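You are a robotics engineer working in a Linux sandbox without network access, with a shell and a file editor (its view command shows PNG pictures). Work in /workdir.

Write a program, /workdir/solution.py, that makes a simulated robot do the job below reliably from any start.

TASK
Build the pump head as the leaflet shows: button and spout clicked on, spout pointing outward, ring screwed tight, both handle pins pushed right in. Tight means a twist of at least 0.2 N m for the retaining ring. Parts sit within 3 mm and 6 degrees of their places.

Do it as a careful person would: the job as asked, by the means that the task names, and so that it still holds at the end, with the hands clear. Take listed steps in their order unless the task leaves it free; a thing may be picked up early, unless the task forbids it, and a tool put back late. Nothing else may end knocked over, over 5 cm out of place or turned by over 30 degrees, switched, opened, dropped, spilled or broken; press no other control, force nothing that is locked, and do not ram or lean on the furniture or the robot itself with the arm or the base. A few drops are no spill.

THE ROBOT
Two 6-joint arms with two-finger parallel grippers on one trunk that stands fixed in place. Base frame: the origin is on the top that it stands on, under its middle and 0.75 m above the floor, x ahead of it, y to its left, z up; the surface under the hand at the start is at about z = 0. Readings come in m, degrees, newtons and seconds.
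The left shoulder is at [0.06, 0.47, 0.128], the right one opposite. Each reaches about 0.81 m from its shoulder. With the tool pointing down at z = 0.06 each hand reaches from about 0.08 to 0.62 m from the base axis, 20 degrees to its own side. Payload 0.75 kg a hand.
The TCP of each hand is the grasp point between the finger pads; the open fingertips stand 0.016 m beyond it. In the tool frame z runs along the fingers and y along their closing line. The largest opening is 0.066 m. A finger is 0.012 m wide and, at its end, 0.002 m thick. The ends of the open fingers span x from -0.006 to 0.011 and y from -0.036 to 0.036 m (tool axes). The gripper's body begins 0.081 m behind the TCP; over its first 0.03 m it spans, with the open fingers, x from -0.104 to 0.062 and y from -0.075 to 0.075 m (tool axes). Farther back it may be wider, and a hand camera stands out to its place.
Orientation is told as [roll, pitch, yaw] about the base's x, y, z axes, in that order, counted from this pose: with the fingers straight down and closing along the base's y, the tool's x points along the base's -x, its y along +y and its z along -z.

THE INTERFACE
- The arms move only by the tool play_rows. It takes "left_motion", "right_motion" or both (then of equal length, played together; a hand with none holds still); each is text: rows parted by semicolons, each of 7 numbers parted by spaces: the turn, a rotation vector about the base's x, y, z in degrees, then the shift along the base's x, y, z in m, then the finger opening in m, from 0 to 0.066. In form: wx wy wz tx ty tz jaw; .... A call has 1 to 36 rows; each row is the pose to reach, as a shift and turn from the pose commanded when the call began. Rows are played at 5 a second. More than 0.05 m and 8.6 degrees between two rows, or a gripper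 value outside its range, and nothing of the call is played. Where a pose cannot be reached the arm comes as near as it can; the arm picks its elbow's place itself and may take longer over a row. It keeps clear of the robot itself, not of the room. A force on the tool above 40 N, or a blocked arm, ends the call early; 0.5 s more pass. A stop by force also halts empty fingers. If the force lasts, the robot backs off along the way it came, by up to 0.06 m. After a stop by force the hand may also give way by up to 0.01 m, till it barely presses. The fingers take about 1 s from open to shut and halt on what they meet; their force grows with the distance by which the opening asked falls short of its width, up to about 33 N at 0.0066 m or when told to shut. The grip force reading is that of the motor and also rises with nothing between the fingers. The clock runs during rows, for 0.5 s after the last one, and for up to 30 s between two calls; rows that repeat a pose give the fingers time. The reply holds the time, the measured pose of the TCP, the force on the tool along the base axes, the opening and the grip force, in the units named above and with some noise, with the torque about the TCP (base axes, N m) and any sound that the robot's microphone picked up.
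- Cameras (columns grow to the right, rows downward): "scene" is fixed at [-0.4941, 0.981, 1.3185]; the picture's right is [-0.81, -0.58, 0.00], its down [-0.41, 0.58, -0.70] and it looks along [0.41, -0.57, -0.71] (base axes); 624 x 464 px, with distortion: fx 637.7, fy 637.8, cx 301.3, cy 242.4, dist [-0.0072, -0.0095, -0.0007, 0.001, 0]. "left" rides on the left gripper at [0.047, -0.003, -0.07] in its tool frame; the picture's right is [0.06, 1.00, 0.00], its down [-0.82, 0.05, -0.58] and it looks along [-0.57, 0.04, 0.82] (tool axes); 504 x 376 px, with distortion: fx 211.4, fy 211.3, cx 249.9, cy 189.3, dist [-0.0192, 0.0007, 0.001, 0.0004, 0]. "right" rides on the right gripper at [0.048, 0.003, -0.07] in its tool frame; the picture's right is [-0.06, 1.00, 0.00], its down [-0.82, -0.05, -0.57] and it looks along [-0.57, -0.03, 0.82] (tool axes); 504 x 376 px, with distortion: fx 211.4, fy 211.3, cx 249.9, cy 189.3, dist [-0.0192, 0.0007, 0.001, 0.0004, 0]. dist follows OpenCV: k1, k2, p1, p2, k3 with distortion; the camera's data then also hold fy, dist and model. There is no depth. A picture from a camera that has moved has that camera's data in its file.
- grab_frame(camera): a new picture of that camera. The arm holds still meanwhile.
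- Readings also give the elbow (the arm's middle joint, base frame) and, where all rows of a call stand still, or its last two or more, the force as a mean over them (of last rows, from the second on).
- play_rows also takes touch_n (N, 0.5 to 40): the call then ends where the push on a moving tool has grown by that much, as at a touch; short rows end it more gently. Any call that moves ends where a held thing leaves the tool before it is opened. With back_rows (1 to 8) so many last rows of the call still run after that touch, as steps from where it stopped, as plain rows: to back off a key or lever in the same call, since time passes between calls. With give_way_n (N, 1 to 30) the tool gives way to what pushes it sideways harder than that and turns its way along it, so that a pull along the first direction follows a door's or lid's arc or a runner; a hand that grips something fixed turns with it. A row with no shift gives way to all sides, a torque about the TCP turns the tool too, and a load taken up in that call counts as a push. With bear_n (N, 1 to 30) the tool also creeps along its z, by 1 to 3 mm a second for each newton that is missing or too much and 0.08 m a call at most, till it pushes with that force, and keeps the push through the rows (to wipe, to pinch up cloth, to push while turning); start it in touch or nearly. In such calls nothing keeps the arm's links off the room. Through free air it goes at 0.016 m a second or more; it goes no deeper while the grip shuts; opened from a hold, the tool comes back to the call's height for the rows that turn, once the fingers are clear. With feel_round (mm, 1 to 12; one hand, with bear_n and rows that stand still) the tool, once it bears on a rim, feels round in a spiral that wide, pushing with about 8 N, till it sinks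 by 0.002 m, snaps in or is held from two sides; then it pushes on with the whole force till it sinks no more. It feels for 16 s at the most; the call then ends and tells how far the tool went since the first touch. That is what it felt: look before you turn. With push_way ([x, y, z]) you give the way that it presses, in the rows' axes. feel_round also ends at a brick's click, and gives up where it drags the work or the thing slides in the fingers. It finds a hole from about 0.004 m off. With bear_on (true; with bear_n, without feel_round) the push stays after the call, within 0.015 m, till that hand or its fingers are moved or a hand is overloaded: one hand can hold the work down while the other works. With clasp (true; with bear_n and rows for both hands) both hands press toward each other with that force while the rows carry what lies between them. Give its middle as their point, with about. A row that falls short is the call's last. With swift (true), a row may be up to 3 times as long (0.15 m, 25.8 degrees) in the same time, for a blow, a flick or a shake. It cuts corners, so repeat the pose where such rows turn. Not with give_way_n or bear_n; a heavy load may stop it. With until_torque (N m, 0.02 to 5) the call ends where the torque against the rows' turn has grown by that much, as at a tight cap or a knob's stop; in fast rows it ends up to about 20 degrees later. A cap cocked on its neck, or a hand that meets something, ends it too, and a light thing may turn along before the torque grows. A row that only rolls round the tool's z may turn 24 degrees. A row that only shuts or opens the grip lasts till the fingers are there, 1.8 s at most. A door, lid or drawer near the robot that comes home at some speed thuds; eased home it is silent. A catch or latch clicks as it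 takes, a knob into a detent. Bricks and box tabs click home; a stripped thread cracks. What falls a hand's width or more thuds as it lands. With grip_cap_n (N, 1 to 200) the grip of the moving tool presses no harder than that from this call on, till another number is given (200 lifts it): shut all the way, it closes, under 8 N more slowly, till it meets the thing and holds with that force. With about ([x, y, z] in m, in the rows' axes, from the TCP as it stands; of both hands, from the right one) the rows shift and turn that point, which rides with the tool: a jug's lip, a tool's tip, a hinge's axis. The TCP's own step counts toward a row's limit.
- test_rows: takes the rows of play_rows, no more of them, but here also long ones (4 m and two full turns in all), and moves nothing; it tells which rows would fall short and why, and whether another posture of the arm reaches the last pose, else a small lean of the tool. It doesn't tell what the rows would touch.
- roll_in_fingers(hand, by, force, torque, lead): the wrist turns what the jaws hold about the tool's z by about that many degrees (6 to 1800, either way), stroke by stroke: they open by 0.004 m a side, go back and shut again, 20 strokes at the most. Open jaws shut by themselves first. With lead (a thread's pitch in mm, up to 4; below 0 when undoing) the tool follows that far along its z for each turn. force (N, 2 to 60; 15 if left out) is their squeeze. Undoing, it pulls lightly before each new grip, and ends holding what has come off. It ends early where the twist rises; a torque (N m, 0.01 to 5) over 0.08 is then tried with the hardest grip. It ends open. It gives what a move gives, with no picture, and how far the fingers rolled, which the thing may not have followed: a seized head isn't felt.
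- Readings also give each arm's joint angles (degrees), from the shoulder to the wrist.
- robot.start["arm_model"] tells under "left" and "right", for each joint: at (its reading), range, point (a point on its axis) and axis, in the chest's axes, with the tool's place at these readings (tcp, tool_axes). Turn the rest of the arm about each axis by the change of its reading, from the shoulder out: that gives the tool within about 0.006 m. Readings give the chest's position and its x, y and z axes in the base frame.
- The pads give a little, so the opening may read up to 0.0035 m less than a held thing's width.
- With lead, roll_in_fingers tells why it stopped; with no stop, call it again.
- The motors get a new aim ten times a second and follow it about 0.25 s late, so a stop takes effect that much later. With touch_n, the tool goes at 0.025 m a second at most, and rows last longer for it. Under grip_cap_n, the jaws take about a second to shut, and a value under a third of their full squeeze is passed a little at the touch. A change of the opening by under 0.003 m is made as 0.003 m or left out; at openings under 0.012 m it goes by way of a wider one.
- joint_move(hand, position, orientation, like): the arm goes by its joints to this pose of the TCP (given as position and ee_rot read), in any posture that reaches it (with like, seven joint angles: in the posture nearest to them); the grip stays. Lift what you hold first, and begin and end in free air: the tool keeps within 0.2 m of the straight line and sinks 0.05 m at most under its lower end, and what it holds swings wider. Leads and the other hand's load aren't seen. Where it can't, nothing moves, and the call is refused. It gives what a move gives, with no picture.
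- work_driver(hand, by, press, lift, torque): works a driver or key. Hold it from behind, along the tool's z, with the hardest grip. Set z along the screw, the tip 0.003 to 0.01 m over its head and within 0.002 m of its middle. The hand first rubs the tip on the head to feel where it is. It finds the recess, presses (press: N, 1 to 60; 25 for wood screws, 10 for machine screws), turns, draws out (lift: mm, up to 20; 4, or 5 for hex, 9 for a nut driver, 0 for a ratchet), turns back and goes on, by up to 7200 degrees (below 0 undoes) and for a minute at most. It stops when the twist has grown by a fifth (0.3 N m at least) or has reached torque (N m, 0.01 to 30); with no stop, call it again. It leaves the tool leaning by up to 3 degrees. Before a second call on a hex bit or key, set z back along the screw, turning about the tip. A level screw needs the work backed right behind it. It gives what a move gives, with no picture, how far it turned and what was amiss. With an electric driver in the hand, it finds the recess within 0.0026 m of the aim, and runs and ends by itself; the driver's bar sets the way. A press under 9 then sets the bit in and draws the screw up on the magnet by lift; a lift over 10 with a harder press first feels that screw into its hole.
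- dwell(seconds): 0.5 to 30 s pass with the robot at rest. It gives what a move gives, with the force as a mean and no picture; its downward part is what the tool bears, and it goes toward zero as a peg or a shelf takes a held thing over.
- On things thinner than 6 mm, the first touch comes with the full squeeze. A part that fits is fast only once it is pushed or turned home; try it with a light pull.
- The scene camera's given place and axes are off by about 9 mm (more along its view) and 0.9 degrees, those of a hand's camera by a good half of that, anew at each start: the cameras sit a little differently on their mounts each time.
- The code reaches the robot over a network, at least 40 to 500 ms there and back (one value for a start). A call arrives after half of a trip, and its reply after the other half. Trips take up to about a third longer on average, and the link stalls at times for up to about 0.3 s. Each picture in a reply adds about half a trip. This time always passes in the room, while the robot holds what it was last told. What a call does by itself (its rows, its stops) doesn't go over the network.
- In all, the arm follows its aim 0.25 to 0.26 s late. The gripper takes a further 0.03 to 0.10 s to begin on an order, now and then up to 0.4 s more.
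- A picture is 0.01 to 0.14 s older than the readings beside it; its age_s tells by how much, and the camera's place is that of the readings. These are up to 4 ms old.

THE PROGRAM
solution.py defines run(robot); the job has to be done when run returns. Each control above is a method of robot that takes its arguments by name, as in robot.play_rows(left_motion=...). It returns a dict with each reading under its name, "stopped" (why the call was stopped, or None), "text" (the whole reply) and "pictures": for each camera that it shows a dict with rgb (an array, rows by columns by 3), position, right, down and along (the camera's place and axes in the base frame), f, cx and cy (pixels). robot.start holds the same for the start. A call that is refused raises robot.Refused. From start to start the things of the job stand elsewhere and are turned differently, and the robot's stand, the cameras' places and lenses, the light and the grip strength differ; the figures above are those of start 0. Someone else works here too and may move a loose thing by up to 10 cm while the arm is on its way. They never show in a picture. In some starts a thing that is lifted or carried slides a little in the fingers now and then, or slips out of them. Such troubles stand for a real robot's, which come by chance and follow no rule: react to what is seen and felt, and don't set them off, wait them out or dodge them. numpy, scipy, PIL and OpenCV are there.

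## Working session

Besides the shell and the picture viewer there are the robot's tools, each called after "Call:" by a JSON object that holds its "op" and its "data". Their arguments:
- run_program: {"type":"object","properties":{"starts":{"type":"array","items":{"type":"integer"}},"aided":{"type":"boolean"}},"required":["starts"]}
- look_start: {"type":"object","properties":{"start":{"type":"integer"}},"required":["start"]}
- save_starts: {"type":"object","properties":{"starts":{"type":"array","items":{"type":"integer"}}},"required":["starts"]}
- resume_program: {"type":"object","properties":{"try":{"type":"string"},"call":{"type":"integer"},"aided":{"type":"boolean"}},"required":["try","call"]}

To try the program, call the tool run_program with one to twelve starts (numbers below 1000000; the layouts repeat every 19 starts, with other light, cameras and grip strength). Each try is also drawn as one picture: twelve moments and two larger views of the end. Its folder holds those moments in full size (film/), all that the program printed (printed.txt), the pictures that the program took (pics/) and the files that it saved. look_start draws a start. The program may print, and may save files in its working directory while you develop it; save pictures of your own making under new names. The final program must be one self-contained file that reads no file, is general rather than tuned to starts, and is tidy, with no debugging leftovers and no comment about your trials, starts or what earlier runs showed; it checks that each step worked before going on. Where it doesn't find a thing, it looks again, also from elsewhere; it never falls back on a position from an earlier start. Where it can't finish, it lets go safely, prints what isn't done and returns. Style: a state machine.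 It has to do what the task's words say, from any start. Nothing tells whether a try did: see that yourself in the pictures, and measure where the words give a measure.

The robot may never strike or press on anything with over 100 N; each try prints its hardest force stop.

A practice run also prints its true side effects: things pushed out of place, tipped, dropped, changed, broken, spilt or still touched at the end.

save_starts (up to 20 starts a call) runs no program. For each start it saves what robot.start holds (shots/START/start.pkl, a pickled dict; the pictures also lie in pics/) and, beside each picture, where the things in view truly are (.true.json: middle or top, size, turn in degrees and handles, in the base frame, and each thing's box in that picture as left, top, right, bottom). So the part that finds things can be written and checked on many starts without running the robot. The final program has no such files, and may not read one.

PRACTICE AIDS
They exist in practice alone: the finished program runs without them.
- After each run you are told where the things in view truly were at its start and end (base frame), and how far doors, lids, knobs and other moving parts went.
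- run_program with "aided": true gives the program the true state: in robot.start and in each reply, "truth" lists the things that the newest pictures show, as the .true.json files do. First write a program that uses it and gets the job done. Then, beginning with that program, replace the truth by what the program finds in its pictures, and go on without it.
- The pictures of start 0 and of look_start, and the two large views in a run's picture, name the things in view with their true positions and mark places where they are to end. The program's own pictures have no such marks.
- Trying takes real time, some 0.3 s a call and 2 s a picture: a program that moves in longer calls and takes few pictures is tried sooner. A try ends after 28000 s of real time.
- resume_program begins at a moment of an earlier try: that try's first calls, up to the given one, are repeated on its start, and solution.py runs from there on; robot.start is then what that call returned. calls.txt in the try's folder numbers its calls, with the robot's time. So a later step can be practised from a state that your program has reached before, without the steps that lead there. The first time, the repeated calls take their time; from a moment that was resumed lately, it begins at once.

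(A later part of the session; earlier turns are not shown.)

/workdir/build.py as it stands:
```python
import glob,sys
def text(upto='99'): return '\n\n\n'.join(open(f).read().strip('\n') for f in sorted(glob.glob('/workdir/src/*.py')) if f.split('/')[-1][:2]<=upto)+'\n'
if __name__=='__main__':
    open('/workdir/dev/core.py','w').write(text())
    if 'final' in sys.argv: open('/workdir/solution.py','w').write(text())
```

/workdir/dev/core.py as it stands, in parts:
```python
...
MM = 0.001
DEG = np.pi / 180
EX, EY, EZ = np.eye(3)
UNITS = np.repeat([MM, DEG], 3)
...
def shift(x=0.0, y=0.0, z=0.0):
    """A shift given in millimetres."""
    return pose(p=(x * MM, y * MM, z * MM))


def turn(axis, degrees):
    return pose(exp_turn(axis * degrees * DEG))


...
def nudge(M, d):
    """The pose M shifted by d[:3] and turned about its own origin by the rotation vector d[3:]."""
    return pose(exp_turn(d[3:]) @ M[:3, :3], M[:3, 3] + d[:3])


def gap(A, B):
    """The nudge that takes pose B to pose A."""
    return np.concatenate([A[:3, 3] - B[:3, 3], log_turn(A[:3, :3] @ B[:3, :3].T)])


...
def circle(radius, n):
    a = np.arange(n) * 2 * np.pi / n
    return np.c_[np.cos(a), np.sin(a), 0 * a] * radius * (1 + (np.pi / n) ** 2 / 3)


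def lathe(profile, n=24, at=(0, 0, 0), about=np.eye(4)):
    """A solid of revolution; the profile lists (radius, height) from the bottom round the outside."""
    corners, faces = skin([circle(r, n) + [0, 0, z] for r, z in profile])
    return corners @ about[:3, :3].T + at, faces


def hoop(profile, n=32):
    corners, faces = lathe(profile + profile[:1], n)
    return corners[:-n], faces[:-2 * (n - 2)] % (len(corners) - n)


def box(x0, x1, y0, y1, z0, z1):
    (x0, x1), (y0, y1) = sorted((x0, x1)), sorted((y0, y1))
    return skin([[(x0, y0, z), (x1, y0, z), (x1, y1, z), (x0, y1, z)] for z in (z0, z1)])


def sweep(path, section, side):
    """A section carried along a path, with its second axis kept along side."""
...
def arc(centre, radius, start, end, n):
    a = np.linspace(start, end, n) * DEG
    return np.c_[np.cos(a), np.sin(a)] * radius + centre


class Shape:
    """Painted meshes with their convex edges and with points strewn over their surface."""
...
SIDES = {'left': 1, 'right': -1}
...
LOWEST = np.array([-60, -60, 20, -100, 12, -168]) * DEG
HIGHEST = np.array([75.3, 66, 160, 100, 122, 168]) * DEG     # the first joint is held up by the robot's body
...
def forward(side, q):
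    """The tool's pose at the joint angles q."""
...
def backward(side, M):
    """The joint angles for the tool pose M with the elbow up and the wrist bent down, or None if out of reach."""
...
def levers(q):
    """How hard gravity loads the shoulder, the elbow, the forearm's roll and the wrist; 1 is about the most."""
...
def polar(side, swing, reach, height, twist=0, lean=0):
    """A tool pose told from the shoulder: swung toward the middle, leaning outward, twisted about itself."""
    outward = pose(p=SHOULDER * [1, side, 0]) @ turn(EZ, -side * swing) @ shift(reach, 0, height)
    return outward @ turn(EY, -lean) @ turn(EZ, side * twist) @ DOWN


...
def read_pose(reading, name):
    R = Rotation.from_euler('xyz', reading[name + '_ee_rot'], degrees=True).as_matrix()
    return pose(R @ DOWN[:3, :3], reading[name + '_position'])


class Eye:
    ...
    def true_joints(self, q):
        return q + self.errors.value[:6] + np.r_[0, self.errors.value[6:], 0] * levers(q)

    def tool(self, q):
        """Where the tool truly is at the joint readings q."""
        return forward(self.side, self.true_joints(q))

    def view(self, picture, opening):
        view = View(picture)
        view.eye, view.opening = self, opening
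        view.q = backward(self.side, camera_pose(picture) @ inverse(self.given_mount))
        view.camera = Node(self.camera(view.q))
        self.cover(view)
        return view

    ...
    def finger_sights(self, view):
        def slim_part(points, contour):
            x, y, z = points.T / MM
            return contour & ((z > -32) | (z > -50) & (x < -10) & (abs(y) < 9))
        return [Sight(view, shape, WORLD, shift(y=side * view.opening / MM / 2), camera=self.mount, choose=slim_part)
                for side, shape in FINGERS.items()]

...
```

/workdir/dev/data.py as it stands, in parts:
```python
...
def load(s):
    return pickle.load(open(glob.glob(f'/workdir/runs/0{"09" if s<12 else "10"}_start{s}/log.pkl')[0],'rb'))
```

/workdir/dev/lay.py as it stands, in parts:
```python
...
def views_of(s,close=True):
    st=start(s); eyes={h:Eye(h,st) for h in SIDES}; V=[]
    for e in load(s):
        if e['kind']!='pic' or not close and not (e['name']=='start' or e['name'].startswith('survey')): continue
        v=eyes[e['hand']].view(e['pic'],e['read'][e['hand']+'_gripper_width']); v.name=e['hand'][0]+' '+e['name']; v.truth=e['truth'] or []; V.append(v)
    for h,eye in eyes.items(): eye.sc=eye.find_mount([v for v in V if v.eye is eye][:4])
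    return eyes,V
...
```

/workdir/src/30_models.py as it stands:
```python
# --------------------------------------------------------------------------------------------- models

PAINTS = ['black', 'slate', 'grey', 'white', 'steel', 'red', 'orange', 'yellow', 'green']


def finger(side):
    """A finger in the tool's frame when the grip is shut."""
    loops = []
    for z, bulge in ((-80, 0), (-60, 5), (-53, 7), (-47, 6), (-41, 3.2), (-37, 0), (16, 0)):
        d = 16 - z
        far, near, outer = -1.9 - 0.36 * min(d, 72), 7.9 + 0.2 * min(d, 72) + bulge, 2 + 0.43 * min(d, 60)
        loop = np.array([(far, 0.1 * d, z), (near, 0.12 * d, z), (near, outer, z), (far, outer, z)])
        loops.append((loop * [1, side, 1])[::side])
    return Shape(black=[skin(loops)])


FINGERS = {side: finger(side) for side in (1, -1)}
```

View /workdir/v/a.png

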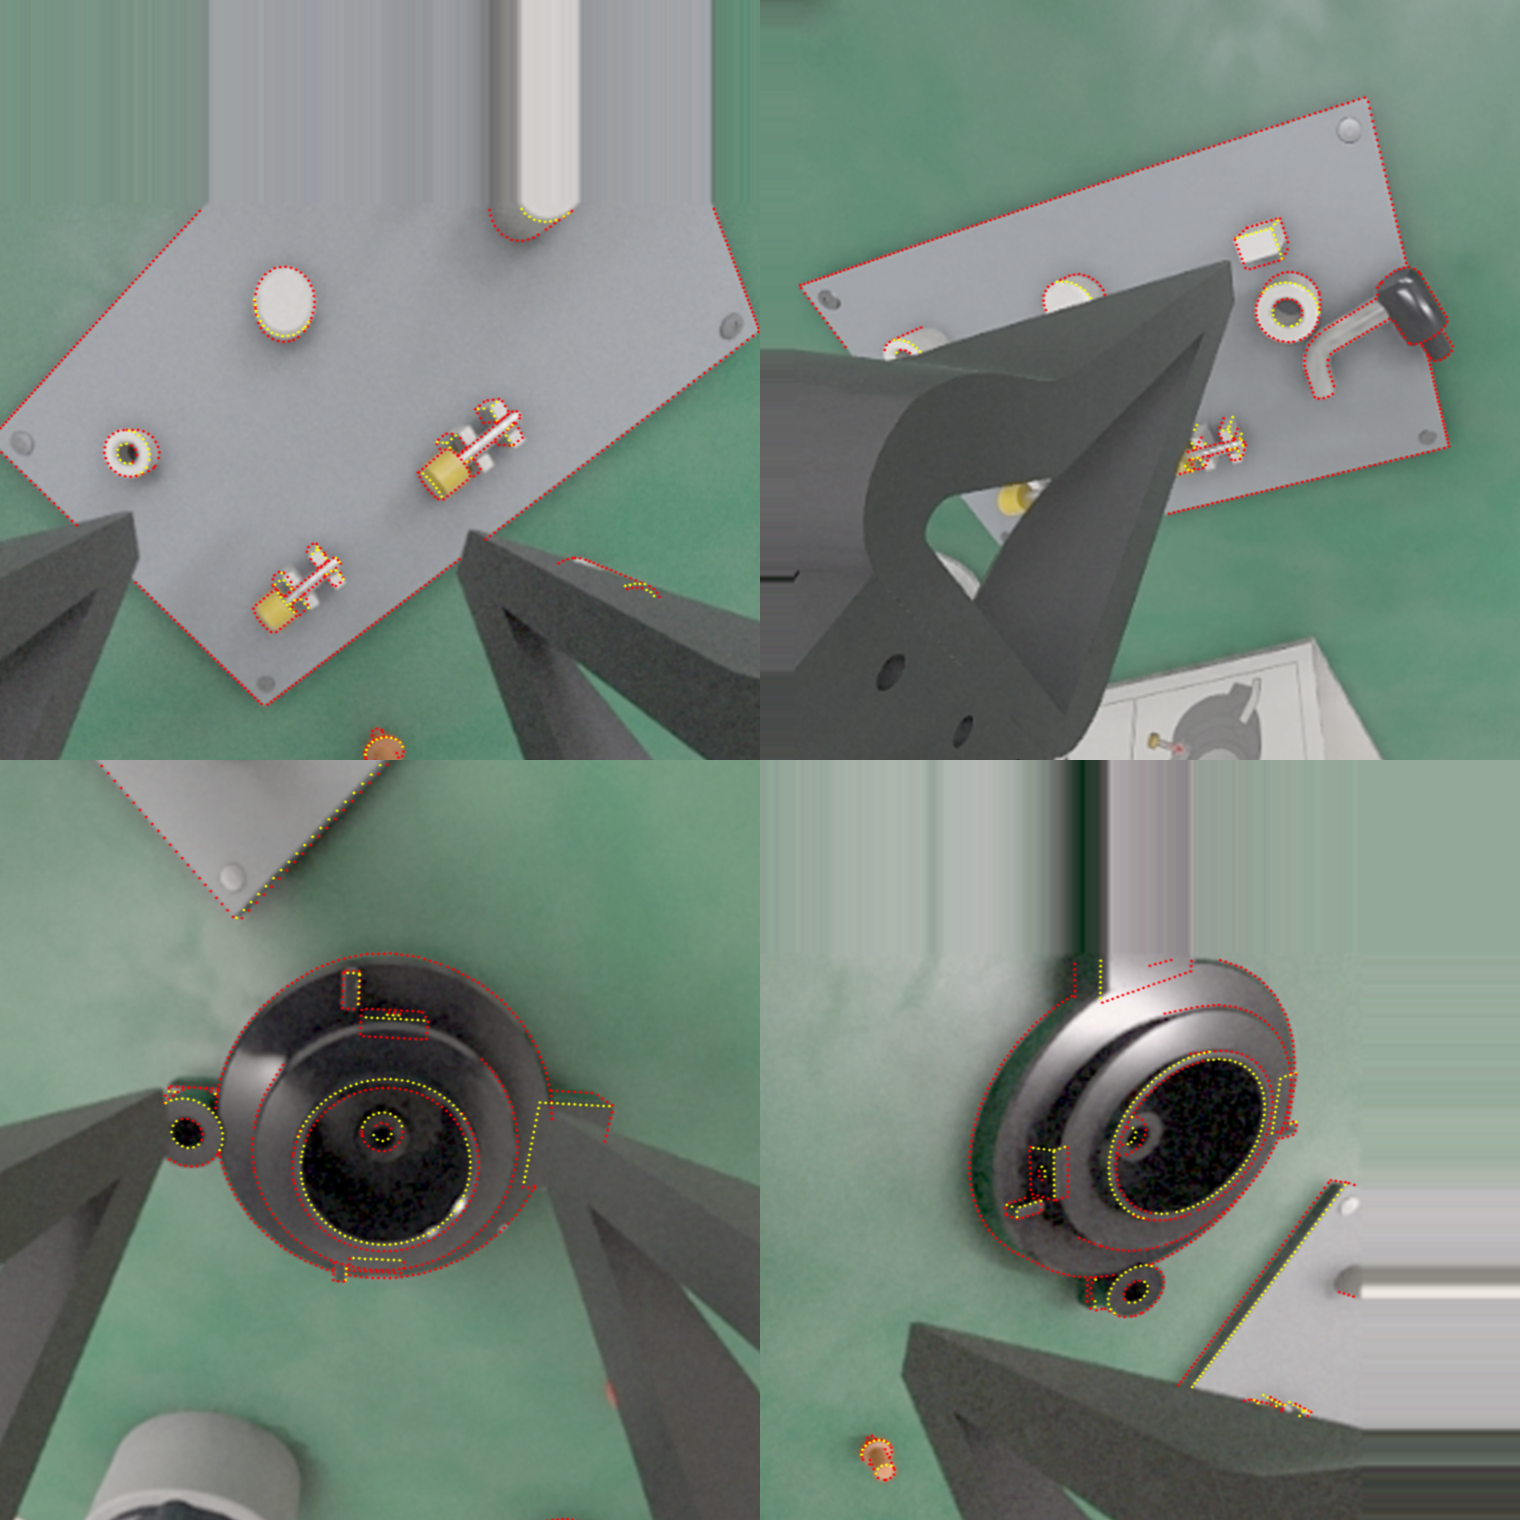

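```bash
cd /workdir/dev && cat > k1.py <<'E'
from lay import *; import kin
for s in (1,4,9,12,16):
  for h in SIDES:
    X=[];Y=[];Ld=[]
    for e in load(s):
        if e['kind']!='rows' or e['hand']!=h or 'q1' not in e: continue
        r=e['read']; q=backward(SIDES[h],read_pose(r,h)); d=q-e['q1']
        if np.abs(d).max()>5*DEG or e['q1'][0]>76*DEG: continue
        X.append(d/DEG); Y.append(kin.jac(h,q).T@np.r_[r[h+'_contact_force'],r[h+'_torque']]); Ld.append(levers(q))
    X,Y,Ld=map(np.array,(X,Y,Ld)); out=[]
    for j in range(6):
        A=np.c_[X[:,j],Ld[:,j],np.ones(len(X))] if j in(1,2) else np.c_[X[:,j],np.ones(len(X))]
        c=np.linalg.lstsq(A,Y[:,j],rcond=None)[0]; out.append('%s %.2f'%(c,np.std(A@c-Y[:,j])))
    print(s,h,len(X),*out)
print(np.c_[X,Y])
E
python3 k1.py
```

```text
1 left 39 [0.28 0.09] 0.33 [ 0.1   0.6  -0.23] 0.99 [ 1.96 -1.84  0.68] 1.69 [0.29 0.01] 0.15 [-1.03 -0.12] 1.44 [ 0.03 -0.01] 0.03
1 right 30 [0.41 0.13] 0.48 [-0.15  0.82 -0.05] 1.33 [ 2.07 -7.06  4.84] 1.94 [-0.06  0.04] 0.16 [-1.96  0.38] 1.69 [ 0.02 -0.01] 0.03
4 left 42 [0.14 0.12] 0.26 [ 0.36  0.36 -0.47] 0.99 [ 2.12 -6.02  3.84] 1.58 [0.04 0.02] 0.16 [-0.3  -0.19] 1.31 [ 0.01 -0.  ] 0.02
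4 right 30 [-0.55  0.16] 0.38 [0.01 0.22 0.01] 1.20 [ 1.99  1.54 -2.67] 1.73 [0.18 0.02] 0.18 [-1.42 -0.42] 1.35 [ 0.03 -0.  ] 0.03
9 left 11 [0.18 0.03] 0.17 [-0.12  0.5  -0.01] 0.73 [  0.69 -58.34  45.92] 1.50 [-0.12 -0.01] 0.16 [-3.2   0.08] 1.10 [ 0. -0.] 0.03
9 right 17 [-0.41  0.19] 0.23 [ 0.25  0.68 -0.27] 0.90 [  3.04 -11.17   7.74] 0.88 [0.29 0.05] 0.16 [-1.48  0.15] 1.00 [ 0.07 -0.  ] 0.03
12 left 42 [0.06 0.06] 0.29 [ 0.47 -0.2  -0.14] 0.79 [ 2.29 -2.46  0.92] 1.31 [0.28 0.01] 0.15 [ 0.11 -0.14] 1.04 [ 0.01 -0.  ] 0.03
12 right 30 [0.1 0.1] 0.29 [ 0.06  0.51 -0.14] 1.12 [ 1.47  0.93 -1.54] 2.22 [-0.07  0.01] 0.23 [-0.36 -0.09] 1.60 [ 0.02 -0.  ] 0.02
16 left 42 [0.25 0.03] 0.26 [ 0.39  0.41 -0.46] 1.01 [ 2.53 -8.04  5.42] 1.39 [ 0.08 -0.01] 0.16 [-0.33 -0.  ] 1.12 [ 0.03 -0.  ] 0.02
16 right 30 [-0.06  0.22] 0.43 [-0.15  1.32 -0.36] 1.32 [ 3.2   4.71 -4.94] 1.87 [0.13 0.04] 0.16 [-1.35 -0.13] 1.90 [ 0.01 -0.  ] 0.02
[[ 0.09  0.95 -0.03  0.1   0.14  0.15  0.13 -0.37 -2.45  0.07 -1.07 -0.01]
 [ 0.06 -0.14  0.75 -0.08 -0.01 -0.12 -0.04  0.25  2.54 -0.13  0.87  0.  ]
 [-0.02 -0.1   0.95 -0.02  0.25 -0.12  0.16  0.34  2.62  0.09  1.5  -0.01]
 [-0.04  0.23  0.67 -0.01  0.15  0.42 -0.1   1.    3.54 -0.07  2.49  0.02]
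 [ 0.12  2.52 -0.53  0.14  0.48 -0.11  0.25 -0.16 -3.15  0.08 -2.28 -0.05]
 [ 0.2   1.83 -0.26 -0.07  0.15  0.3   0.43 -0.36 -2.9   0.26 -1.64 -0.02]
 [-0.2   1.02 -0.11  0.31  0.27 -0.77  0.22 -0.24 -2.38  0.11 -1.18 -0.02]
 [ 0.18  0.15  0.7   0.1  -0.16  0.38  0.37  0.35  2.4   0.34  1.   -0.  ]
 [-0.35 -0.17  1.45  0.03 -0.28  0.1   0.24  1.51  3.82 -0.    2.67  0.05]
 [-0.21  0.58 -0.58  0.01  0.41  0.04 -0.14 -1.31 -1.23 -0.02 -0.28  0.02]
 [-0.2   0.4   1.02  0.02 -0.53  0.05 -0.29  1.62  3.93 -0.11  2.71  0.03]
 [ 0.11  0.57  0.55 -0.39  0.11 -0.51  1.4   2.47  4.51 -0.05  3.75  0.01]
 [ 0.1   1.95  0.21 -0.05 -0.12 -0.01 -0.68 -1.28 -3.74  0.19 -3.01  0.02]
 [ 0.07  0.53  2.24 -0.25 -1.21 -0.43  0.54  2.08  3.19 -0.25  2.28 -0.  ]
 [-0.16  2.76  0.08  0.18 -0.03  0.63  0.92 -1.94 -4.62 -0.09 -3.86  0.02]
 [ 0.02  2.8  -0.19 -0.16  0.22  0.23  0.82 -0.78 -4.07 -0.21 -3.49  0.01]
 [-0.01  1.94  1.35  0.1  -0.71  0.49 -0.23  2.72  2.41  0.31  0.88  0.01]
 [ 0.25  2.76 -0.91 -0.32  0.75 -0.26  0.13 -0.44 -3.29 -0.02 -2.07 -0.05]
 [ 0.19  0.36 -0.38 -0.19  0.52 -0.05  0.18 -1.57 -1.54  0.04 -0.29 -0.01]
 [ 0.23  2.66  0.88 -0.3  -0.53  0.12  0.34  1.93  1.63  0.09  0.21 -0.03]
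 [ 0.13  0.24  0.84 -0.35 -0.04 -0.28  0.81  2.12  4.48 -0.21  2.91  0.01]
 [ 0.08  0.48 -0.47 -0.13  0.45  0.17  0.51 -1.76 -2.03  0.32 -0.79 -0.01]
 [ 0.08  1.24  0.7   0.09 -0.22 -0.06  0.74  1.77  3.16 -0.05  1.93 -0.  ]
 [ 0.14  2.06  0.12  0.24 -0.59  0.63  0.28 -0.19 -3.19  0.19 -2.38  0.  ]
 [ 0.05 -0.23  0.12  0.13  0.31  0.13 -0.3  -1.38 -1.23 -0.1   0.02  0.04]
 [ 0.07  2.19  0.91  0.13 -0.4   0.08 -0.13  1.49  1.16 -0.02 -0.09  0.  ]
 [ 0.44  1.87 -0.29 -0.39  0.36  0.7  -0.34 -0.3  -3.02  0.13 -1.79 -0.06]
 [-0.16  0.09 -0.42 -0.1   0.52 -0.2   0.29 -1.27 -1.46  0.28 -0.17 -0.03]
 [-0.22  1.66  1.55  0.25 -0.75 -0.73  0.2   1.33  1.45 -0.12  0.24 -0.03]
 [ 0.33  1.26  0.09  0.1  -0.45 -0.06 -0.04 -0.19 -2.79 -0.05 -1.63 -0.02]]
```

```bash
cd /workdir && cat >> src/30_models.py <<'E'


def housing():
    body = lathe([(56, 0), (56, 25.5), (55.5, 26), (40.2, 26), (40.2, 44.1), (39.6, 44.7), (26.8, 44.7), (26.8, 54),
                  (24.5, 54), (24.5, 16), (7, 16), (7, 19), (3.2, 19), (3.2, 5)], 40)
    socket = lathe([(11.6, 16), (11.6, 30.1), (5.1, 30.1), (5.1, 18)], 20, (64.3, 0, 0))
    pieces = [body, socket, box(50, 74.8, -10, 10, 10.4, 17), box(-74.4, -50, -15.1, 15.1, 9, 25.7)]
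    for s in (1, -1):
        pieces += [box(-9.1, 9.1, 36 * s, 41 * s, 25, 44.1), box(10.2, 14.7, 42 * s, 51.5 * s, 25, 35.5)]
    return Shape(black=pieces)


def handle():
    path = np.vstack([(9.7, 47.7), arc((-45.6, 23.4), 24.3, 90, 180, 7),
                      arc((-45.6, -23.4), 24.3, 180, 270, 7), (9.7, -47.7)])
    section = np.array([(-6.3, 0), (6.3, 0), (6.3, 14.4), (-6.3, 14.4)])
    holes = [lathe([(2.6, 41.35), (2.6, 54.05)], 12, (0, 0, 7.8), turn(EX, 90 * s)) for s in (1, -1)]
    return Shape(slate=[sweep(np.c_[path, np.zeros(len(path))], section, EZ)] + holes)


def spout():
    path = np.vstack([(0, 26.8), arc((32.5, 15), 11.8, 90, 19, 6), (46.9, 9.4)])
    hub = lathe([(4.7, 0), (4.7, 11.2), (8.4, 11.2), (8.4, 31.5), (7.3, 34), (4.9, 35)], 16)
    return Shape(black=[hub], steel=[sweep(np.insert(path, 1, 0, 1), circle(4.3, 12), EY)])


def tray():
    posts = [lathe([(7, 7), (7, 21.2), (3, 21.2), (3, 9)], 16, (-35.1, -75.1, 0)),
             lathe([(8.8, 7), (8.8, 17)], 16, (-35.1, -10, 0)),
             lathe([(11, 7), (11, 21.5), (5.1, 21.5), (5.1, 9)], 20, (-12, 65, 0)), box(-42, -31.7, 59, 71, 7, 29.7)]
    posts += [box(36 + 2.5 * s, 36 + 7.5 * s, y - 2, y + 2, 7, 18) for y in (-66, -51, 9, 24) for s in (1, -1)]
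    return Shape(grey=[box(-70, 70, -110, 110, 0, 8)], white=posts)


SHAPES = {
    'housing': housing(), 'handle': handle(), 'spout': spout(), 'tray': tray(),
    'valve': Shape(orange=[lathe([(2.6, 0), (2.6, 13), (8.2, 13), (8.2, 14.6), (4.9, 14.6), (4.9, 34)], 16)]),
    'spring': Shape(steel=[hoop([(11.5, 0), (11.5, 34), (10.1, 34), (10.1, 0)], 20)]),
    'bellows': Shape(white=[lathe([(23.9, 0), (23.9, 37.7), (5.5, 37.7), (5.5, 46)], 32)]),
    'button': Shape(red=[lathe([(23.9, 0), (23.9, 1.5), (20.9, 1.5), (19.6, 18)], 32)]),
    'ring': Shape(grey=[hoop([(29.9, 0), (29.9, 18.6), (29.5, 19), (21, 19), (21, 17.4), (28, 17.4), (28, 0)])]),
    'pin': Shape(steel=[lathe([(1.5, 0), (2.2, 1.5), (2.2, 25)], 12)], yellow=[lathe([(6.3, 24), (6.3, 35)], 16)]),
}
E
cat >> src/60_kinematics.py <<'E'


def jacobian(side, q, point=np.eye(4)):
    """How a pose that rides with the tool moves with each joint."""
    M = forward(side, q) @ point
    return np.array([gap(forward(side, q + step) @ point, M) / 1e-6 for step in np.eye(6) * 1e-6]).T
E
cat > src/70_arm.py <<'E'
# ------------------------------------------------------------------------------------------- the arms

OPEN = 66
STIFFNESS = np.array([43, 130, 130, 10, 37, 10])              # N m for each radian that a joint is held back
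JOINT_SETS = [3, 4, 5], [0, 3, 4, 5], [0, 2, 3, 4, 5], [0, 1, 3, 4, 5], [0, 1, 2, 3, 4, 5]   # the finest first


class Trouble(Exception):
    """A step did not go as it should."""


class Arm(Eye):
    """A soft arm. Its joints rest below their aim and stick, so each aim leads its joint by a learnt slack."""

    def __init__(self, robot, name):
        super().__init__(name, robot.start)
        self.robot, self.other, self.load = robot, None, None
        self.read(robot.start)
        self.asked, self.learnt = OPEN, np.zeros((2, 6))
        self.aim = self.q + self.lead(self.q, 0)

    def read(self, reply):
        self.q = backward(self.side, read_pose(reply, self.name))
        self.opening = reply[self.name + '_gripper_width'] / MM
        self.force = np.array(reply.get(self.name + '_mean force') or reply[self.name + '_contact_force'])
        self.torque = np.array(reply[self.name + '_torque'])

    def pose(self):
        return self.tool(self.q)

    def joints(self, M):
        """The joint readings at which the tool truly stands at M, or None if it cannot."""
        q = backward(self.side, M)
        if q is not None:
            q = 2 * q - self.true_joints(q)
            if (q > LOWEST).all() and (q < HIGHEST).all():
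                return q

    def lead(self, q, way):
        """How far the aim has to lie from q to move each joint one way (-1 or 1), or to leave it at rest (0)."""
        load = levers(q)
        sag = np.array([0, 0.22, 0, 0, 0, 0]) + load * [0, 1.72, 0.45, 0, 0, 0]
        stick = np.array([0.17, 0.48, 0.5, 0.12, 0.25, 0.2]) + abs(load) * [0, 1.17, 0, 0, 0, 0]
        return (way * stick - sag) * DEG + (1 - way) / 2 * self.learnt[0] + (1 + way) / 2 * self.learnt[1]

    def rows(self, aims, openings):
        start = forward(self.side, self.aim)
        steps = [gap(forward(self.side, q), start) for q in aims]
        return ';'.join('%.4f %.4f %.4f %.6f %.6f %.6f %.4f' % (*d[3:] / DEG, *d[:3], np.clip(w, 0, OPEN) * MM)
                        for d, w in zip(steps, np.broadcast_to(openings, len(aims))))

    def play(self, aims, opening=None, **options):
        """Sends the aims as rows of one call; returns the reply."""
        self.asked = self.asked if opening is None else opening
        reply = self.robot.play_rows(**{self.name + '_motion': self.rows(aims, self.asked)}, **options)
        self.note(reply, aims[-1])
        self.other.read(reply)
        return reply

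    def note(self, reply, aim):
        self.read(reply)
        if reply['stopped']:
            self.aim = self.q.copy()
        elif 'out of reach' in reply['text']:
            self.aim = self.q + self.lead(self.q, 0)
        else:
            self.aim = np.array(aim)

    def ways(self, change):
        return np.clip(change / (0.02 * DEG), -1, 1)

    def step(self, change, rows=1):
        """Moves the joints by a small change and leaves them at rest; learns their slack from the outcome."""
        q, way = self.q, self.ways(change)
        aims = [q + change * k / rows + self.lead(q, way) for k in [*range(rows + 1), rows, rows]]
        reply = self.play(aims + [q + change + self.lead(q, 0)])
        short = np.clip(q + change - self.q, -0.4 * DEG, 0.4 * DEG)
        self.learnt += 0.6 * short * [way == -1, way == 1]
        self.learnt = np.clip(self.learnt, -1 * DEG, 1 * DEG)
        return reply

    def settle(self, goal, tolerance, point=np.eye(4), tries=8):
        """Steps till a pose that rides with the tool is at the goal, within a tolerance along the goal's axes."""
        scale = np.kron(np.eye(2), goal[:3, :3].T) / (UNITS * tolerance)[:, None]
        for k in range(tries + 1):
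            miss = scale @ gap(goal, self.pose() @ point)
            if abs(miss).max() < 1 or k == tries:
                return abs(miss).max()
            slopes = scale @ jacobian(self.side, self.true_joints(self.q), point)
            for joints in JOINT_SETS:
                change = np.zeros(6)
                change[joints] = np.linalg.lstsq(slopes[:, joints], miss, rcond=None)[0]
                if abs(miss - slopes @ change).max() < 0.75:
                    break
            self.step(change, 1 + int(abs(change).max() / (2 * DEG)))

    def follow(self, path, opening=None, **options):
        """Plays a path of joint readings and leaves the joints at rest."""
        path = np.array([self.q, *path])
        ways = self.ways(np.diff(path, axis=0))
        aims = [q + self.lead(q, way) for q, way in zip([*path, path[-1], path[-1]], [ways[0], *ways, ways[-1], 0])]
        for k in range(0, len(aims), 12):
            reply = self.play(aims[k:k + 12], opening, **options)
            if reply['stopped']:
                raise Trouble(f"the {self.name} arm was stopped: {reply['stopped']}")

    def swing(self, q, opening=None):
        """Goes to the joint readings q on the shortest way of the joints."""
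        turned = np.abs(q - self.q) / DEG
        rows = int(max(turned @ [0.25, 0.25, 0.2, 0.1, 0.1, 0] / 1.2, turned.sum() / 11)) + 2
        self.follow([self.q + (q - self.q) * f for f in eased(rows)], opening, swift=True)

    def line(self, M, opening=None, speed=15):
        """Goes to the pose M on a straight line, by up to speed mm a row."""
        start = self.pose()
        d = gap(M, start)
        rows = int(1.3 * max(np.linalg.norm(d[:3]) / MM / speed, np.linalg.norm(d[3:]) / DEG / 5)) + 1
        path = [self.joints(nudge(start, d * f)) for f in eased(rows)]
        if any(q is None for q in path):
            raise Trouble(f'the {self.name} arm cannot reach there')
        self.follow(path, opening)

    def look(self):
        return self.view(self.robot.grab_frame(camera=self.name)['pictures'][self.name], self.opening)


def eased(n):
    """n fractions of a way, with a soft start and a soft end."""
    t = np.arange(1, n + 1) / n
    return t - 0.6 * np.sin(2 * np.pi * t) / (2 * np.pi)
E
sed -i 's|shift(y=side \* view.opening / MM / 2)|shift(y=side * view.opening / 2)|' src/65_eye.py
sed -i "s|e\['read'\]\[e\['hand'\]+'_gripper_width'\])|e['read'][e['hand']+'_gripper_width']/MM)|" dev/lay.py
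python3 build.py
cat > dev/spy.py <<'E'
"Dev only: wraps the robot, logging all calls."
import pickle,time,numpy as np
np.set_printoptions(precision=2,suppress=True,linewidth=200)
class Spy:
    def __init__(s,robot,n=0): s.robot=robot; s.start=robot.start; s.Refused=robot.Refused; s.n=n; s.log=open('calls.pkl','wb'); s.truth=robot.start.get('truth'); s.last=robot.start
    def __getattr__(s,name):
        def call(**k):
            s.n+=1; r=getattr(s.robot,name)(**k)
            if r.get('truth'): s.truth=r['truth']
            s.last=r; pickle.dump((s.n,name,k,r),s.log); s.log.flush(); return r
        return call
def calls(run):
    f=open(f'/workdir/runs/{run}/calls.pkl','rb')
    while True:
        try: yield pickle.load(f)
        except EOFError: return
E
cat > solution.py <<'E'
import sys,time; sys.path.insert(0,'/workdir/dev')
from core import *
from spy import *
def run(robot):
    robot=Spy(robot); L,R=Arm(robot,'left'),Arm(robot,'right'); L.other,R.other=R,L
    for a in (L,R): a.swing(a.joints(polar(a.side,5,240,240)))
    rng=np.random.default_rng(1); out=[]
    a=R
    # servo accuracy
    for i in range(14):
        M=polar(a.side,rng.uniform(45,70),rng.uniform(440,520) if i>3 else 300,130,rng.uniform(-60,60),rng.uniform(0,10))
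        a.swing(a.joints(shift(z=15)@M)); e0=gap(M,shift(z=-15)@a.pose())/UNITS; a.line(M); e1=gap(M,a.pose())/UNITS; n=robot.n
        m=a.settle(M,[0.3,0.3,1.5,1,1,1]); n=robot.n-n; N=shift(z=-5)@M
        a.step(a.joints(N)-a.joints(M),2); e2=gap(N,a.pose())/UNITS
        out.append((e0,e1,n,m,e2,a.learnt/DEG))
    # stiffness: shut fingers on the bare mat
    res=[]
    for sw,r in ((0,330),):
        M=polar(a.side,sw,r,50); a.swing(a.joints(shift(z=100)@M),0); a.line(M)
        path=[a.q+(a.joints(shift(z=-k)@M)-a.joints(M)) for k in range(2,50,2)]; way=a.ways(path[-1]-path[0])
        rep=a.play([q+a.lead(q,way) for q in path],touch_n=6); res.append(rep['text'])
        J=jacobian(a.side,a.q); base=a.q+a.lead(a.q,0)
        for F in [(0,0,-5),(0,0,-10),(0,0,-15),(0,0,-20),(0,0,-25),(3,0,-25),(6,0,-25),(9,0,-25),(6,0,-25),(0,0,-25),(-6,0,-25),(-9,0,-25),(0,0,-25),(0,3,-25),(0,6,-25),(0,0,-25),(0,-3,-25),(0,-6,-25),(0,0,-25),(0,0,-15),(0,0,-5),(0,0,0)]:
            aim=base+J[:3].T@F/STIFFNESS; rep=a.play([(a.aim+aim)/2,aim,aim,aim])
            res.append((F,a.q.copy(),aim,a.force,a.torque,rep['stopped']))
        a.line(shift(z=100)@M)
    pickle.dump((out,res),open('out.pkl','wb'))
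    print(rep['text'])
E
```

```text
(no output)
```

Call:
{"op": "run_program", "data": {"starts": [2,4,8], "aided": true}}

```text
start 2: the program ran to its end; ended at 263 s after 148 calls; force stops 4, the hardest at 48 N; side effects: none; picture: runs/014_start2/film.png
truly, at the start (base frame, m): pump housing middle [0.272, 0.025, 0.027], turned 107.0 degrees; air valve middle [0.453, -0.009, 0.017], turned 157.0 degrees; pump spring middle [0.405, -0.001, 0.017], turned -123.0 degrees; pump bellows middle [0.451, -0.103, 0.023], turned -85.0 degrees; carrying handle middle [0.326, -0.176, 0.008], turned -87.0 degrees; handle pin middle [0.366, 0.246, 0.016], turned 93.0 degrees; handle pin middle [0.366, 0.171, 0.016], turned 93.0 degrees; pump button middle [0.125, -0.08, 0.009], turned 162.0 degrees; retaining ring middle [0.301, -0.355, 0.01], turned 133.0 degrees; pouring spout middle [0.316, 0.365, 0.007], turned -5.0 degrees; leaflet middle [0.611, 0.04, 0.133], turned -90.0 degrees
truly, at the end (base frame, m): pump housing middle [0.272, 0.025, 0.027], turned 107.0 degrees; air valve middle [0.453, -0.009, 0.017], turned 157.0 degrees; pump spring middle [0.405, -0.001, 0.017], turned -123.0 degrees; pump bellows middle [0.451, -0.103, 0.023], turned -85.0 degrees; carrying handle middle [0.326, -0.176, 0.008], turned -87.0 degrees; handle pin middle [0.366, 0.246, 0.016], turned 93.0 degrees; handle pin middle [0.366, 0.171, 0.016], turned 93.0 degrees; pump button middle [0.125, -0.08, 0.009], turned 162.0 degrees; retaining ring middle [0.301, -0.355, 0.01], turned 133.0 degrees; pouring spout middle [0.316, 0.365, 0.007], turned -5.0 degrees; bezel ring middle [0.369, 0.59, 0.006], turned -90.0 degrees
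clock: 258.9
left_position: [0.2985, 0.4488, 0.2386]
left_ee_rot: [0.1, 0.0, -5.0]
left_contact_force: [0.6, 0.2, 0.7]
left_mean force: [-0.05, -0.11, 0.21]
left_torque: [0.04, -0.02, 0.02]
left_gripper_width: 0.066
left_grip_force: 0.0
left_joint angles: [5.2, -22.6, 0.0, 110.6, -0.1, 92.1, 0.1]
left_elbow: [-0.0001, 0.4752, 0.428]
right_position: [0.3896, -0.468, 0.0183]
right_ee_rot: [0.2, -0.4, -0.5]
right_contact_force: [-2.4, 0.3, -5.0]
right_mean force: [-2.21, 0.03, -3.39]
right_torque: [0.02, 0.2, 0.0]
right_gripper_width: 0.0
right_grip_force: 0.1
right_joint angles: [0.2, 8.4, 0.0, 122.9, 0.2, 48.3, 0.5]
right_elbow: [0.163, -0.47, 0.416]
right joints allow a turn about the tool's z of: [170.0, -170.0]
chest position: [0.0001, 0.0001, 0.128]
chest axes: [[1.0, 0.0, 0.0], [0.0, 1.0, 0.0], [0.0, 0.0, 1.0]]
stops so far: 4, the hardest at 48 N

start 4: the program ran to its end; ended at 296 s after 150 calls; force stops 5, the hardest at 45 N; side effects: none; picture: runs/014_start4/film.png
truly, at the start (base frame, m): pump housing middle [0.251, 0.019, 0.027], turned -162.0 degrees; air valve middle [0.448, 0.151, 0.017], turned 93.0 degrees; pump spring middle [0.443, 0.255, 0.017], turned -100.0 degrees; pump bellows middle [0.189, -0.279, 0.023], turned 105.0 degrees; carrying handle middle [0.376, -0.186, 0.008], turned 180.0 degrees; handle pin middle [0.366, 0.246, 0.016], turned 93.0 degrees; handle pin middle [0.366, 0.171, 0.016], turned 93.0 degrees; pump button middle [0.148, -0.152, 0.009], turned 45.0 degrees; retaining ring middle [0.289, -0.298, 0.01], turned 61.0 degrees; pouring spout middle [0.224, 0.321, 0.007], turned 3.0 degrees; leaflet middle [0.607, -0.027, 0.133], turned -93.0 degrees
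truly, at the end (base frame, m): pump housing middle [0.251, 0.019, 0.027], turned -162.0 degrees; air valve middle [0.448, 0.151, 0.017], turned 93.0 degrees; pump spring middle [0.443, 0.255, 0.017], turned -100.0 degrees; pump bellows middle [0.189, -0.279, 0.023], turned 105.0 degrees; carrying handle middle [0.376, -0.186, 0.008], turned 180.0 degrees; handle pin middle [0.366, 0.246, 0.016], turned 93.0 degrees; handle pin middle [0.366, 0.171, 0.016], turned 93.0 degrees; pump button middle [0.148, -0.152, 0.009], turned 45.0 degrees; retaining ring middle [0.289, -0.298, 0.01], turned 61.0 degrees; pouring spout middle [0.224, 0.321, 0.007], turned 3.0 degrees; bezel ring middle [0.369, 0.59, 0.006], turned -90.0 degrees; push button middle [0.274, 0.636, 0.008], turned -90.0 degrees; bezel ring middle [0.369, 0.675, 0.006], turned -90.0 degrees
clock: 291.2
left_position: [0.3001, 0.4489, 0.2383]
left_ee_rot: [0.3, -0.1, -5.2]
left_contact_force: [0.0, -0.8, -0.2]
left_mean force: [0.02, -0.11, 0.07]
left_torque: [0.02, 0.02, 0.0]
left_gripper_width: 0.0661
left_grip_force: 0.1
left_joint angles: [5.2, -22.4, 0.0, 110.5, -0.3, 91.8, -0.1]
left_elbow: [0.001, 0.4749, 0.4279]
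right_position: [0.3898, -0.4685, 0.0202]
right_ee_rot: [0.3, -0.7, 0.1]
right_contact_force: [-0.8, 0.0, -2.6]
right_mean force: [-1.89, 0.33, -3.12]
right_torque: [0.03, -0.06, -0.04]
right_gripper_width: 0.0
right_grip_force: 0.0
right_joint angles: [0.0, 8.0, 0.0, 123.0, 0.4, 48.3, -0.4]
right_elbow: [0.1609, -0.47, 0.417]
right joints allow a turn about the tool's z of: [170.0, -170.0]
chest position: [-0.0, -0.0, 0.1279]
chest axes: [[1.0, 0.0, 0.0], [0.0, 1.0, 0.0], [0.0, 0.0, 1.0]]
stops so far: 5, the hardest at 45 N

start 8: the program ran to its end; ended at 279 s after 138 calls; force stops 6, the hardest at 46 N; side effects: none; picture: runs/014_start8/film.png
truly, at the start (base frame, m): pump housing middle [0.174, -0.013, 0.027], turned -75.0 degrees; air valve middle [0.321, -0.116, 0.017], turned -165.0 degrees; pump spring middle [0.267, 0.091, 0.017], turned -73.0 degrees; pump bellows middle [0.353, 0.015, 0.023], turned -76.0 degrees; carrying handle middle [0.363, -0.315, 0.008], turned 34.0 degrees; handle pin middle [0.266, 0.246, 0.016], turned 93.0 degrees; handle pin middle [0.266, 0.171, 0.016], turned 93.0 degrees; pump button middle [0.25, -0.155, 0.009], turned 173.0 degrees; retaining ring middle [0.209, -0.311, 0.01], turned 26.0 degrees; pouring spout middle [0.182, 0.279, 0.015], turned 151.0 degrees; leaflet middle [0.521, 0.03, 0.133], turned -92.0 degrees
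truly, at the end (base frame, m): pump housing middle [0.174, -0.013, 0.027], turned -75.0 degrees; air valve middle [0.321, -0.116, 0.017], turned -165.0 degrees; pump spring middle [0.267, 0.091, 0.017], turned -73.0 degrees; pump bellows middle [0.353, 0.015, 0.023], turned -76.0 degrees; carrying handle middle [0.363, -0.315, 0.008], turned 34.0 degrees; handle pin middle [0.266, 0.246, 0.016], turned 93.0 degrees; handle pin middle [0.266, 0.171, 0.016], turned 93.0 degrees; pump button middle [0.25, -0.155, 0.009], turned 173.0 degrees; retaining ring middle [0.209, -0.311, 0.01], turned 26.0 degrees; pouring spout middle [0.182, 0.279, 0.015], turned 151.0 degrees
clock: 274.1
left_position: [0.2991, 0.4486, 0.2379]
left_ee_rot: [0.4, 0.0, -5.1]
left_contact_force: [0.0, -0.4, -1.0]
left_mean force: [0.2, -0.29, -0.35]
left_torque: [0.01, -0.01, 0.01]
left_gripper_width: 0.0659
left_grip_force: 0.1
left_joint angles: [5.5, -22.5, 0.0, 110.7, -0.4, 91.9, 0.3]
left_elbow: [0.001, 0.4761, 0.4283]
right_position: [0.3894, -0.4696, 0.0186]
right_ee_rot: [0.0, -1.1, 0.0]
right_contact_force: [-2.4, -0.5, -3.4]
right_mean force: [-2.48, -0.74, -3.61]
right_torque: [0.03, -0.19, -0.03]
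right_gripper_width: 0.0
right_grip_force: 0.0
right_joint angles: [0.1, 8.1, 0.0, 123.4, -0.1, 47.6, 0.1]
right_elbow: [0.1611, -0.4701, 0.4171]
right joints allow a turn about the tool's z of: [170.0, -170.0]
chest position: [0.0001, 0.0002, 0.1279]
chest axes: [[1.0, 0.0, 0.0], [0.0, 1.0, 0.0], [0.0, 0.0, 1.0]]
stops so far: 6, the hardest at 46 N
```

```bash
cd /workdir/dev && cat > k2.py <<'E'
from lay import *
for s in (2,4,8):
    out,res=pickle.load(open(f'../runs/014_start{s}/out.pkl','rb'))
    print(s)
    for o in out[:14 if s==2 else 0]: print(o[0][:3],o[1],o[2],round(o[3],1),o[4][:3])
    print([o[2] for o in out],[round(float(o[3]),1) for o in out],np.std([o[4] for o in out],0),np.mean([o[4] for o in out],0)); print(out[-1][5])
    if s==2:
        print(res[0][:400]); q0=res[1][1]
        for F,q,aim,f,t,st in res[1:]: print(F,(aim-q)/DEG,f,t,gap(forward(-1,q),forward(-1,q0))[:3]/MM,st and st[:20])
E
python3 k2.py; head -20 ../runs/014_start2/calls.txt | cut -c1-150
```

```text
2
[-0.02 -0.35  2.7 ] [-0.22 -0.55  3.1   0.39 -0.42  0.14] 5 0.9 [0.68 1.05 3.1 ]
[ 0.6  -0.56  0.  ] [-1.2  -0.26  0.5   0.09  0.57 -0.11] 7 0.8 [ 0.9  -0.16  2.2 ]
[ 0.39 -0.2   0.3 ] [ 0.19 -1.2  -1.   -0.01 -0.04 -0.07] 4 0.8 [ 0.39 -1.6  -1.4 ]
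[-0.73 -1.13 -0.2 ] [ 1.07 -1.83 -0.7   0.02 -0.34 -0.15] 8 1.3 [-0.23 -0.53 -0.6 ]
[ 0.85 -0.35 -2.1 ] [-0.65  0.25 -0.5   0.02  0.28 -0.05] 8 2.7 [-0.15 -2.15 -4.3 ]
[ 0.24  0.08 -0.9 ] [ 0.54 -0.12 -1.5  -0.23  0.4  -0.02] 6 0.8 [-0.36 -1.12 -1.3 ]
[ 1.56 -1.42 -1.3 ] [-1.44  0.18 -2.   -0.08 -0.19  0.23] 3 0.7 [ 0.26  0.58 -0.5 ]
[ 0.23 -1.66 -1.9 ] [-0.97  0.24 -0.4  -0.2  -0.08 -0.12] 8 1.2 [-0.77 -0.06  0.1 ]
[-0.94 -0.97 -2.5 ] [-0.04  0.33 -1.3   0.06  0.13  0.09] 0 0.9 [-0.34  0.13 -1.7 ]
[ 0.7  -0.69 -1.2 ] [-0.3   1.31 -0.8  -0.01 -0.03  0.25] 1 0.9 [-0.3   0.21 -0.5 ]
[-1.91 -0.63 -2.1 ] [ 0.99 -1.43 -0.5  -0.19  0.21  0.07] 8 1.1 [ 0.19 -0.43 -2.5 ]
[ 0.53 -1.57 -0.3 ] [-0.87 -0.67 -1.9  -0.02 -0.11  0.16] 2 0.3 [ 0.43 -0.07 -0.5 ]
[ 1.07 -0.01 -1.3 ] [-0.43  0.39 -1.   -0.12  0.14 -0.01] 4 0.9 [ 0.77 -0.11 -0.5 ]
[-1.11 -0.09 -0.3 ] [-0.01 -1.39  0.2   0.14 -0.37  0.01] 2 0.6 [ 0.69 -0.39  0.5 ]
[5, 7, 4, 8, 8, 6, 3, 8, 0, 1, 8, 2, 4, 2] [0.9, 0.8, 0.8, 1.3, 2.7, 0.8, 0.7, 1.2, 0.9, 0.9, 1.1, 0.3, 0.9, 0.6] [0.5  0.8  1.75 0.46 0.51 0.16] [ 0.15 -0.33 -0.56  0.04  0.08  0.01]
[[-0.19 -0.27  0.13  0.36  0.01 -0.07]
 [-0.05 -0.45  0.03  0.47 -0.2  -0.47]]
clock: 228.9
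left_position: [0.2985, 0.4488, 0.2386]
left_ee_rot: [0.1, 0.0, -5.0]
left_contact_force: [1.3, 0.9, 1.6]
left_torque: [-0.03, 0.02, -0.01]
left_gripper_width: 0.066
left_grip_force: 0.0
left_joint angles: [5.2, -22.6, 0.0, 110.6, -0.1, 92.1, 0.1]
left_elbow: [-0.0, 0.475, 0.428]
right_position: [0.3909, -0.4687, 0.0162]
right_ee_rot: [-0.1, -0.2, -0.3]
right_contact_force: [-1.5, 0.4
(0, 0, -5) [-0.01 -0.67  0.3   0.16 -0.09  0.01] [ 5.81 -0.51 -0.29] [-0.02  0.19 -0.01] [0. 0. 0.] None
(0, 0, -10) [-0.03  0.1   0.76  0.16 -0.09 -0.  ] [6.99 0.5  4.02] [-0.04  0.04 -0.01] [-0.2  0.1  0.1] None
(0, 0, -15) [-0.03  0.84  1.23  0.17 -0.05 -0.  ] [ 8.32  0.1  13.67] [ 0.08  0.27 -0.02] [-0.3  0.1 -0. ] None
(0, 0, -20) [0.01 1.7  1.55 0.05 0.19 0.13] [10.45  0.39 23.51] [0.01 0.24 0.02] [-0.4  0.2  0.1] None
(0, 0, -25) [0.01 2.6  1.8  0.05 0.58 0.13] [15.47 -0.38 31.93] [ 0.01  0.09 -0.01] [-0.5  0.2  0.1] None
(3, 0, -25) [-0.04  2.45  1.27  0.17 -0.35 -0.01] [ 2.91 -1.38 29.99] [ 0.03  0.19 -0.06] [-0.5  0.1  0.1] None
(6, 0, -25) [-0.04  2.27  0.76  0.16 -1.27 -0.01] [-5.95  0.54 32.71] [ 0.03  0.6  -0.03] [-0.4  0.1 -0. ] None
(9, 0, -25) [ 0.03  2.17  0.15 -0.26 -2.05  0.14] [-17.24  -0.34  35.09] [0.02 0.01 0.  ] [-0.4  0.7 -0.1] stopped in row 4 (ri
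(6, 0, -25) [-0.12  2.39  0.58  0.16 -1.01 -0.29] [-7.11  0.61 30.64] [ 0.03  0.62 -0.03] [-0.5  0.5 -0. ] None
(0, 0, -25) [-0.23  2.69  1.64  0.47  0.84 -0.59] [15.99 -0.39 31.72] [ 0.05  0.23 -0.04] [-0.5  0.5 -0. ] None
(-6, 0, -25) [-0.13  3.08  2.66  0.22  1.94 -0.31] [26.07 -0.29 27.93] [ 0.07 -0.65 -0.01] [-3.2  0.7  0.4] None
(-9, 0, -25) [-0.08  3.2   3.13  0.1   2.86 -0.18] [-1.9  0.3  4. ] [-0.05 -0.08  0.01] [-3.7  0.8  0. ] stopped in row 2 (ri
(0, 0, -25) [-0.16  2.84  1.43  0.19  0.21 -0.33] [ 7.87 -0.91 36.42] [ 0.08  0.42 -0.01] [-3.9  0.8 -0. ] None
(0, 3, -25) [1.35 2.86 1.36 2.34 0.34 0.13] [  8.67 -12.63  37.21] [-0.07 -0.09  0.04] [-3.8  0.8 -0.1] stopped in row 4 (ri
(0, 6, -25) [2.69 2.96 1.27 3.42 0.24 0.44] [  5.48 -21.95  28.7 ] [-0.49  0.09  0.27] [-4.5  4.5  0.2] None
(0, 0, -25) [-0.43  2.95  1.3  -0.48  0.23 -0.66] [ 4.68  2.95 28.56] [ 0.15 -0.26 -0.15] [-4.5  4.1  0.2] None
(0, -3, -25) [-1.96  2.95  1.31 -2.64  0.22 -0.73] [ 6.53 16.58 31.1 ] [ 0.42  0.22 -0.27] [-4.5  4.2  0.2] None
(0, -6, -25) [-3.22  2.92  1.33 -5.06  0.24 -0.65] [-1.6 -0.5  4.6] [-0.09 -0.15  0.04] [-4.4  3.5  0.1] stopped in row 3 (ri
(0, 0, -25) [-0.55  2.98  1.32 -0.08  0.18 -0.54] [ 7.17  3.54 26.38] [ 0.03  0.31 -0.02] [-4.5  3.7  0.4] None
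(0, 0, -15) [-0.42  1.49  0.32 -0.37  0.21 -0.23] [ 0.76  3.   17.71] [-0.01 -0.14 -0.02] [-4.5  3.7  0.2] None
(0, 0, -5) [-0.1  -0.07 -0.32 -0.11 -0.06 -0.2 ] [-5.39  0.59 -1.87] [ 0.04 -0.27 -0.07] [-3.1  1.2  1. ] None
(0, 0, 0) [-0.06 -0.82 -0.51  0.02 -0.15 -0.15] [-2.21  0.03 -3.39] [0.02 0.2  0.  ] [-1.3  0.6  2.1] None
4
[5, 7, 2, 3, 1, 4, 1, 4, 6, 8, 8, 3, 8, 8] [0.7, 0.7, 0.4, 0.7, 0.4, 0.7, 0.4, 0.7, 0.8, 2.1, 0.8, 0.5, 1.5, 1.7] [0.47 0.65 2.26 0.3  0.33 0.12] [ 0.03 -0.03 -0.14  0.08  0.05  0.02]
[[-0.19 -0.13  0.17  0.29 -0.18 -0.17]
 [-0.08 -0.61  0.19  0.39 -0.1  -0.33]]
8
[8, 3, 6, 3, 2, 8, 8, 1, 8, 3, 0, 2, 4, 0] [0.9, 0.6, 0.8, 0.4, 0.8, 1.9, 1.3, 0.9, 1.6, 0.8, 0.4, 0.8, 0.8, 1.0] [0.35 0.49 1.15 0.38 0.44 0.11] [ 0.01 -0.01 -0.08  0.14 -0.09  0.01]
[[-0.09  0.    0.45  0.04 -0.32 -0.13]
 [ 0.02 -0.61  0.28  0.27 -0.39 -0.22]]
1 3.0 s play_rows
2 6.0 s play_rows
3 8.6 s play_rows
4 11.6 s play_rows
5 14.6 s play_rows
6 15.4 s play_rows
7 18.4 s play_rows
8 20.7 s play_rows
9 22.3 s play_rows
10 23.9 s play_rows
11 25.5 s play_rows
12 27.1 s play_rows
13 28.7 s play_rows
14 30.3 s play_rows
15 32.1 s play_rows
16 35.1 s play_rows
17 35.9 s play_rows
18 37.5 s play_rows
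19 39.1 s play_rows
20 40.7 s play_rows
```

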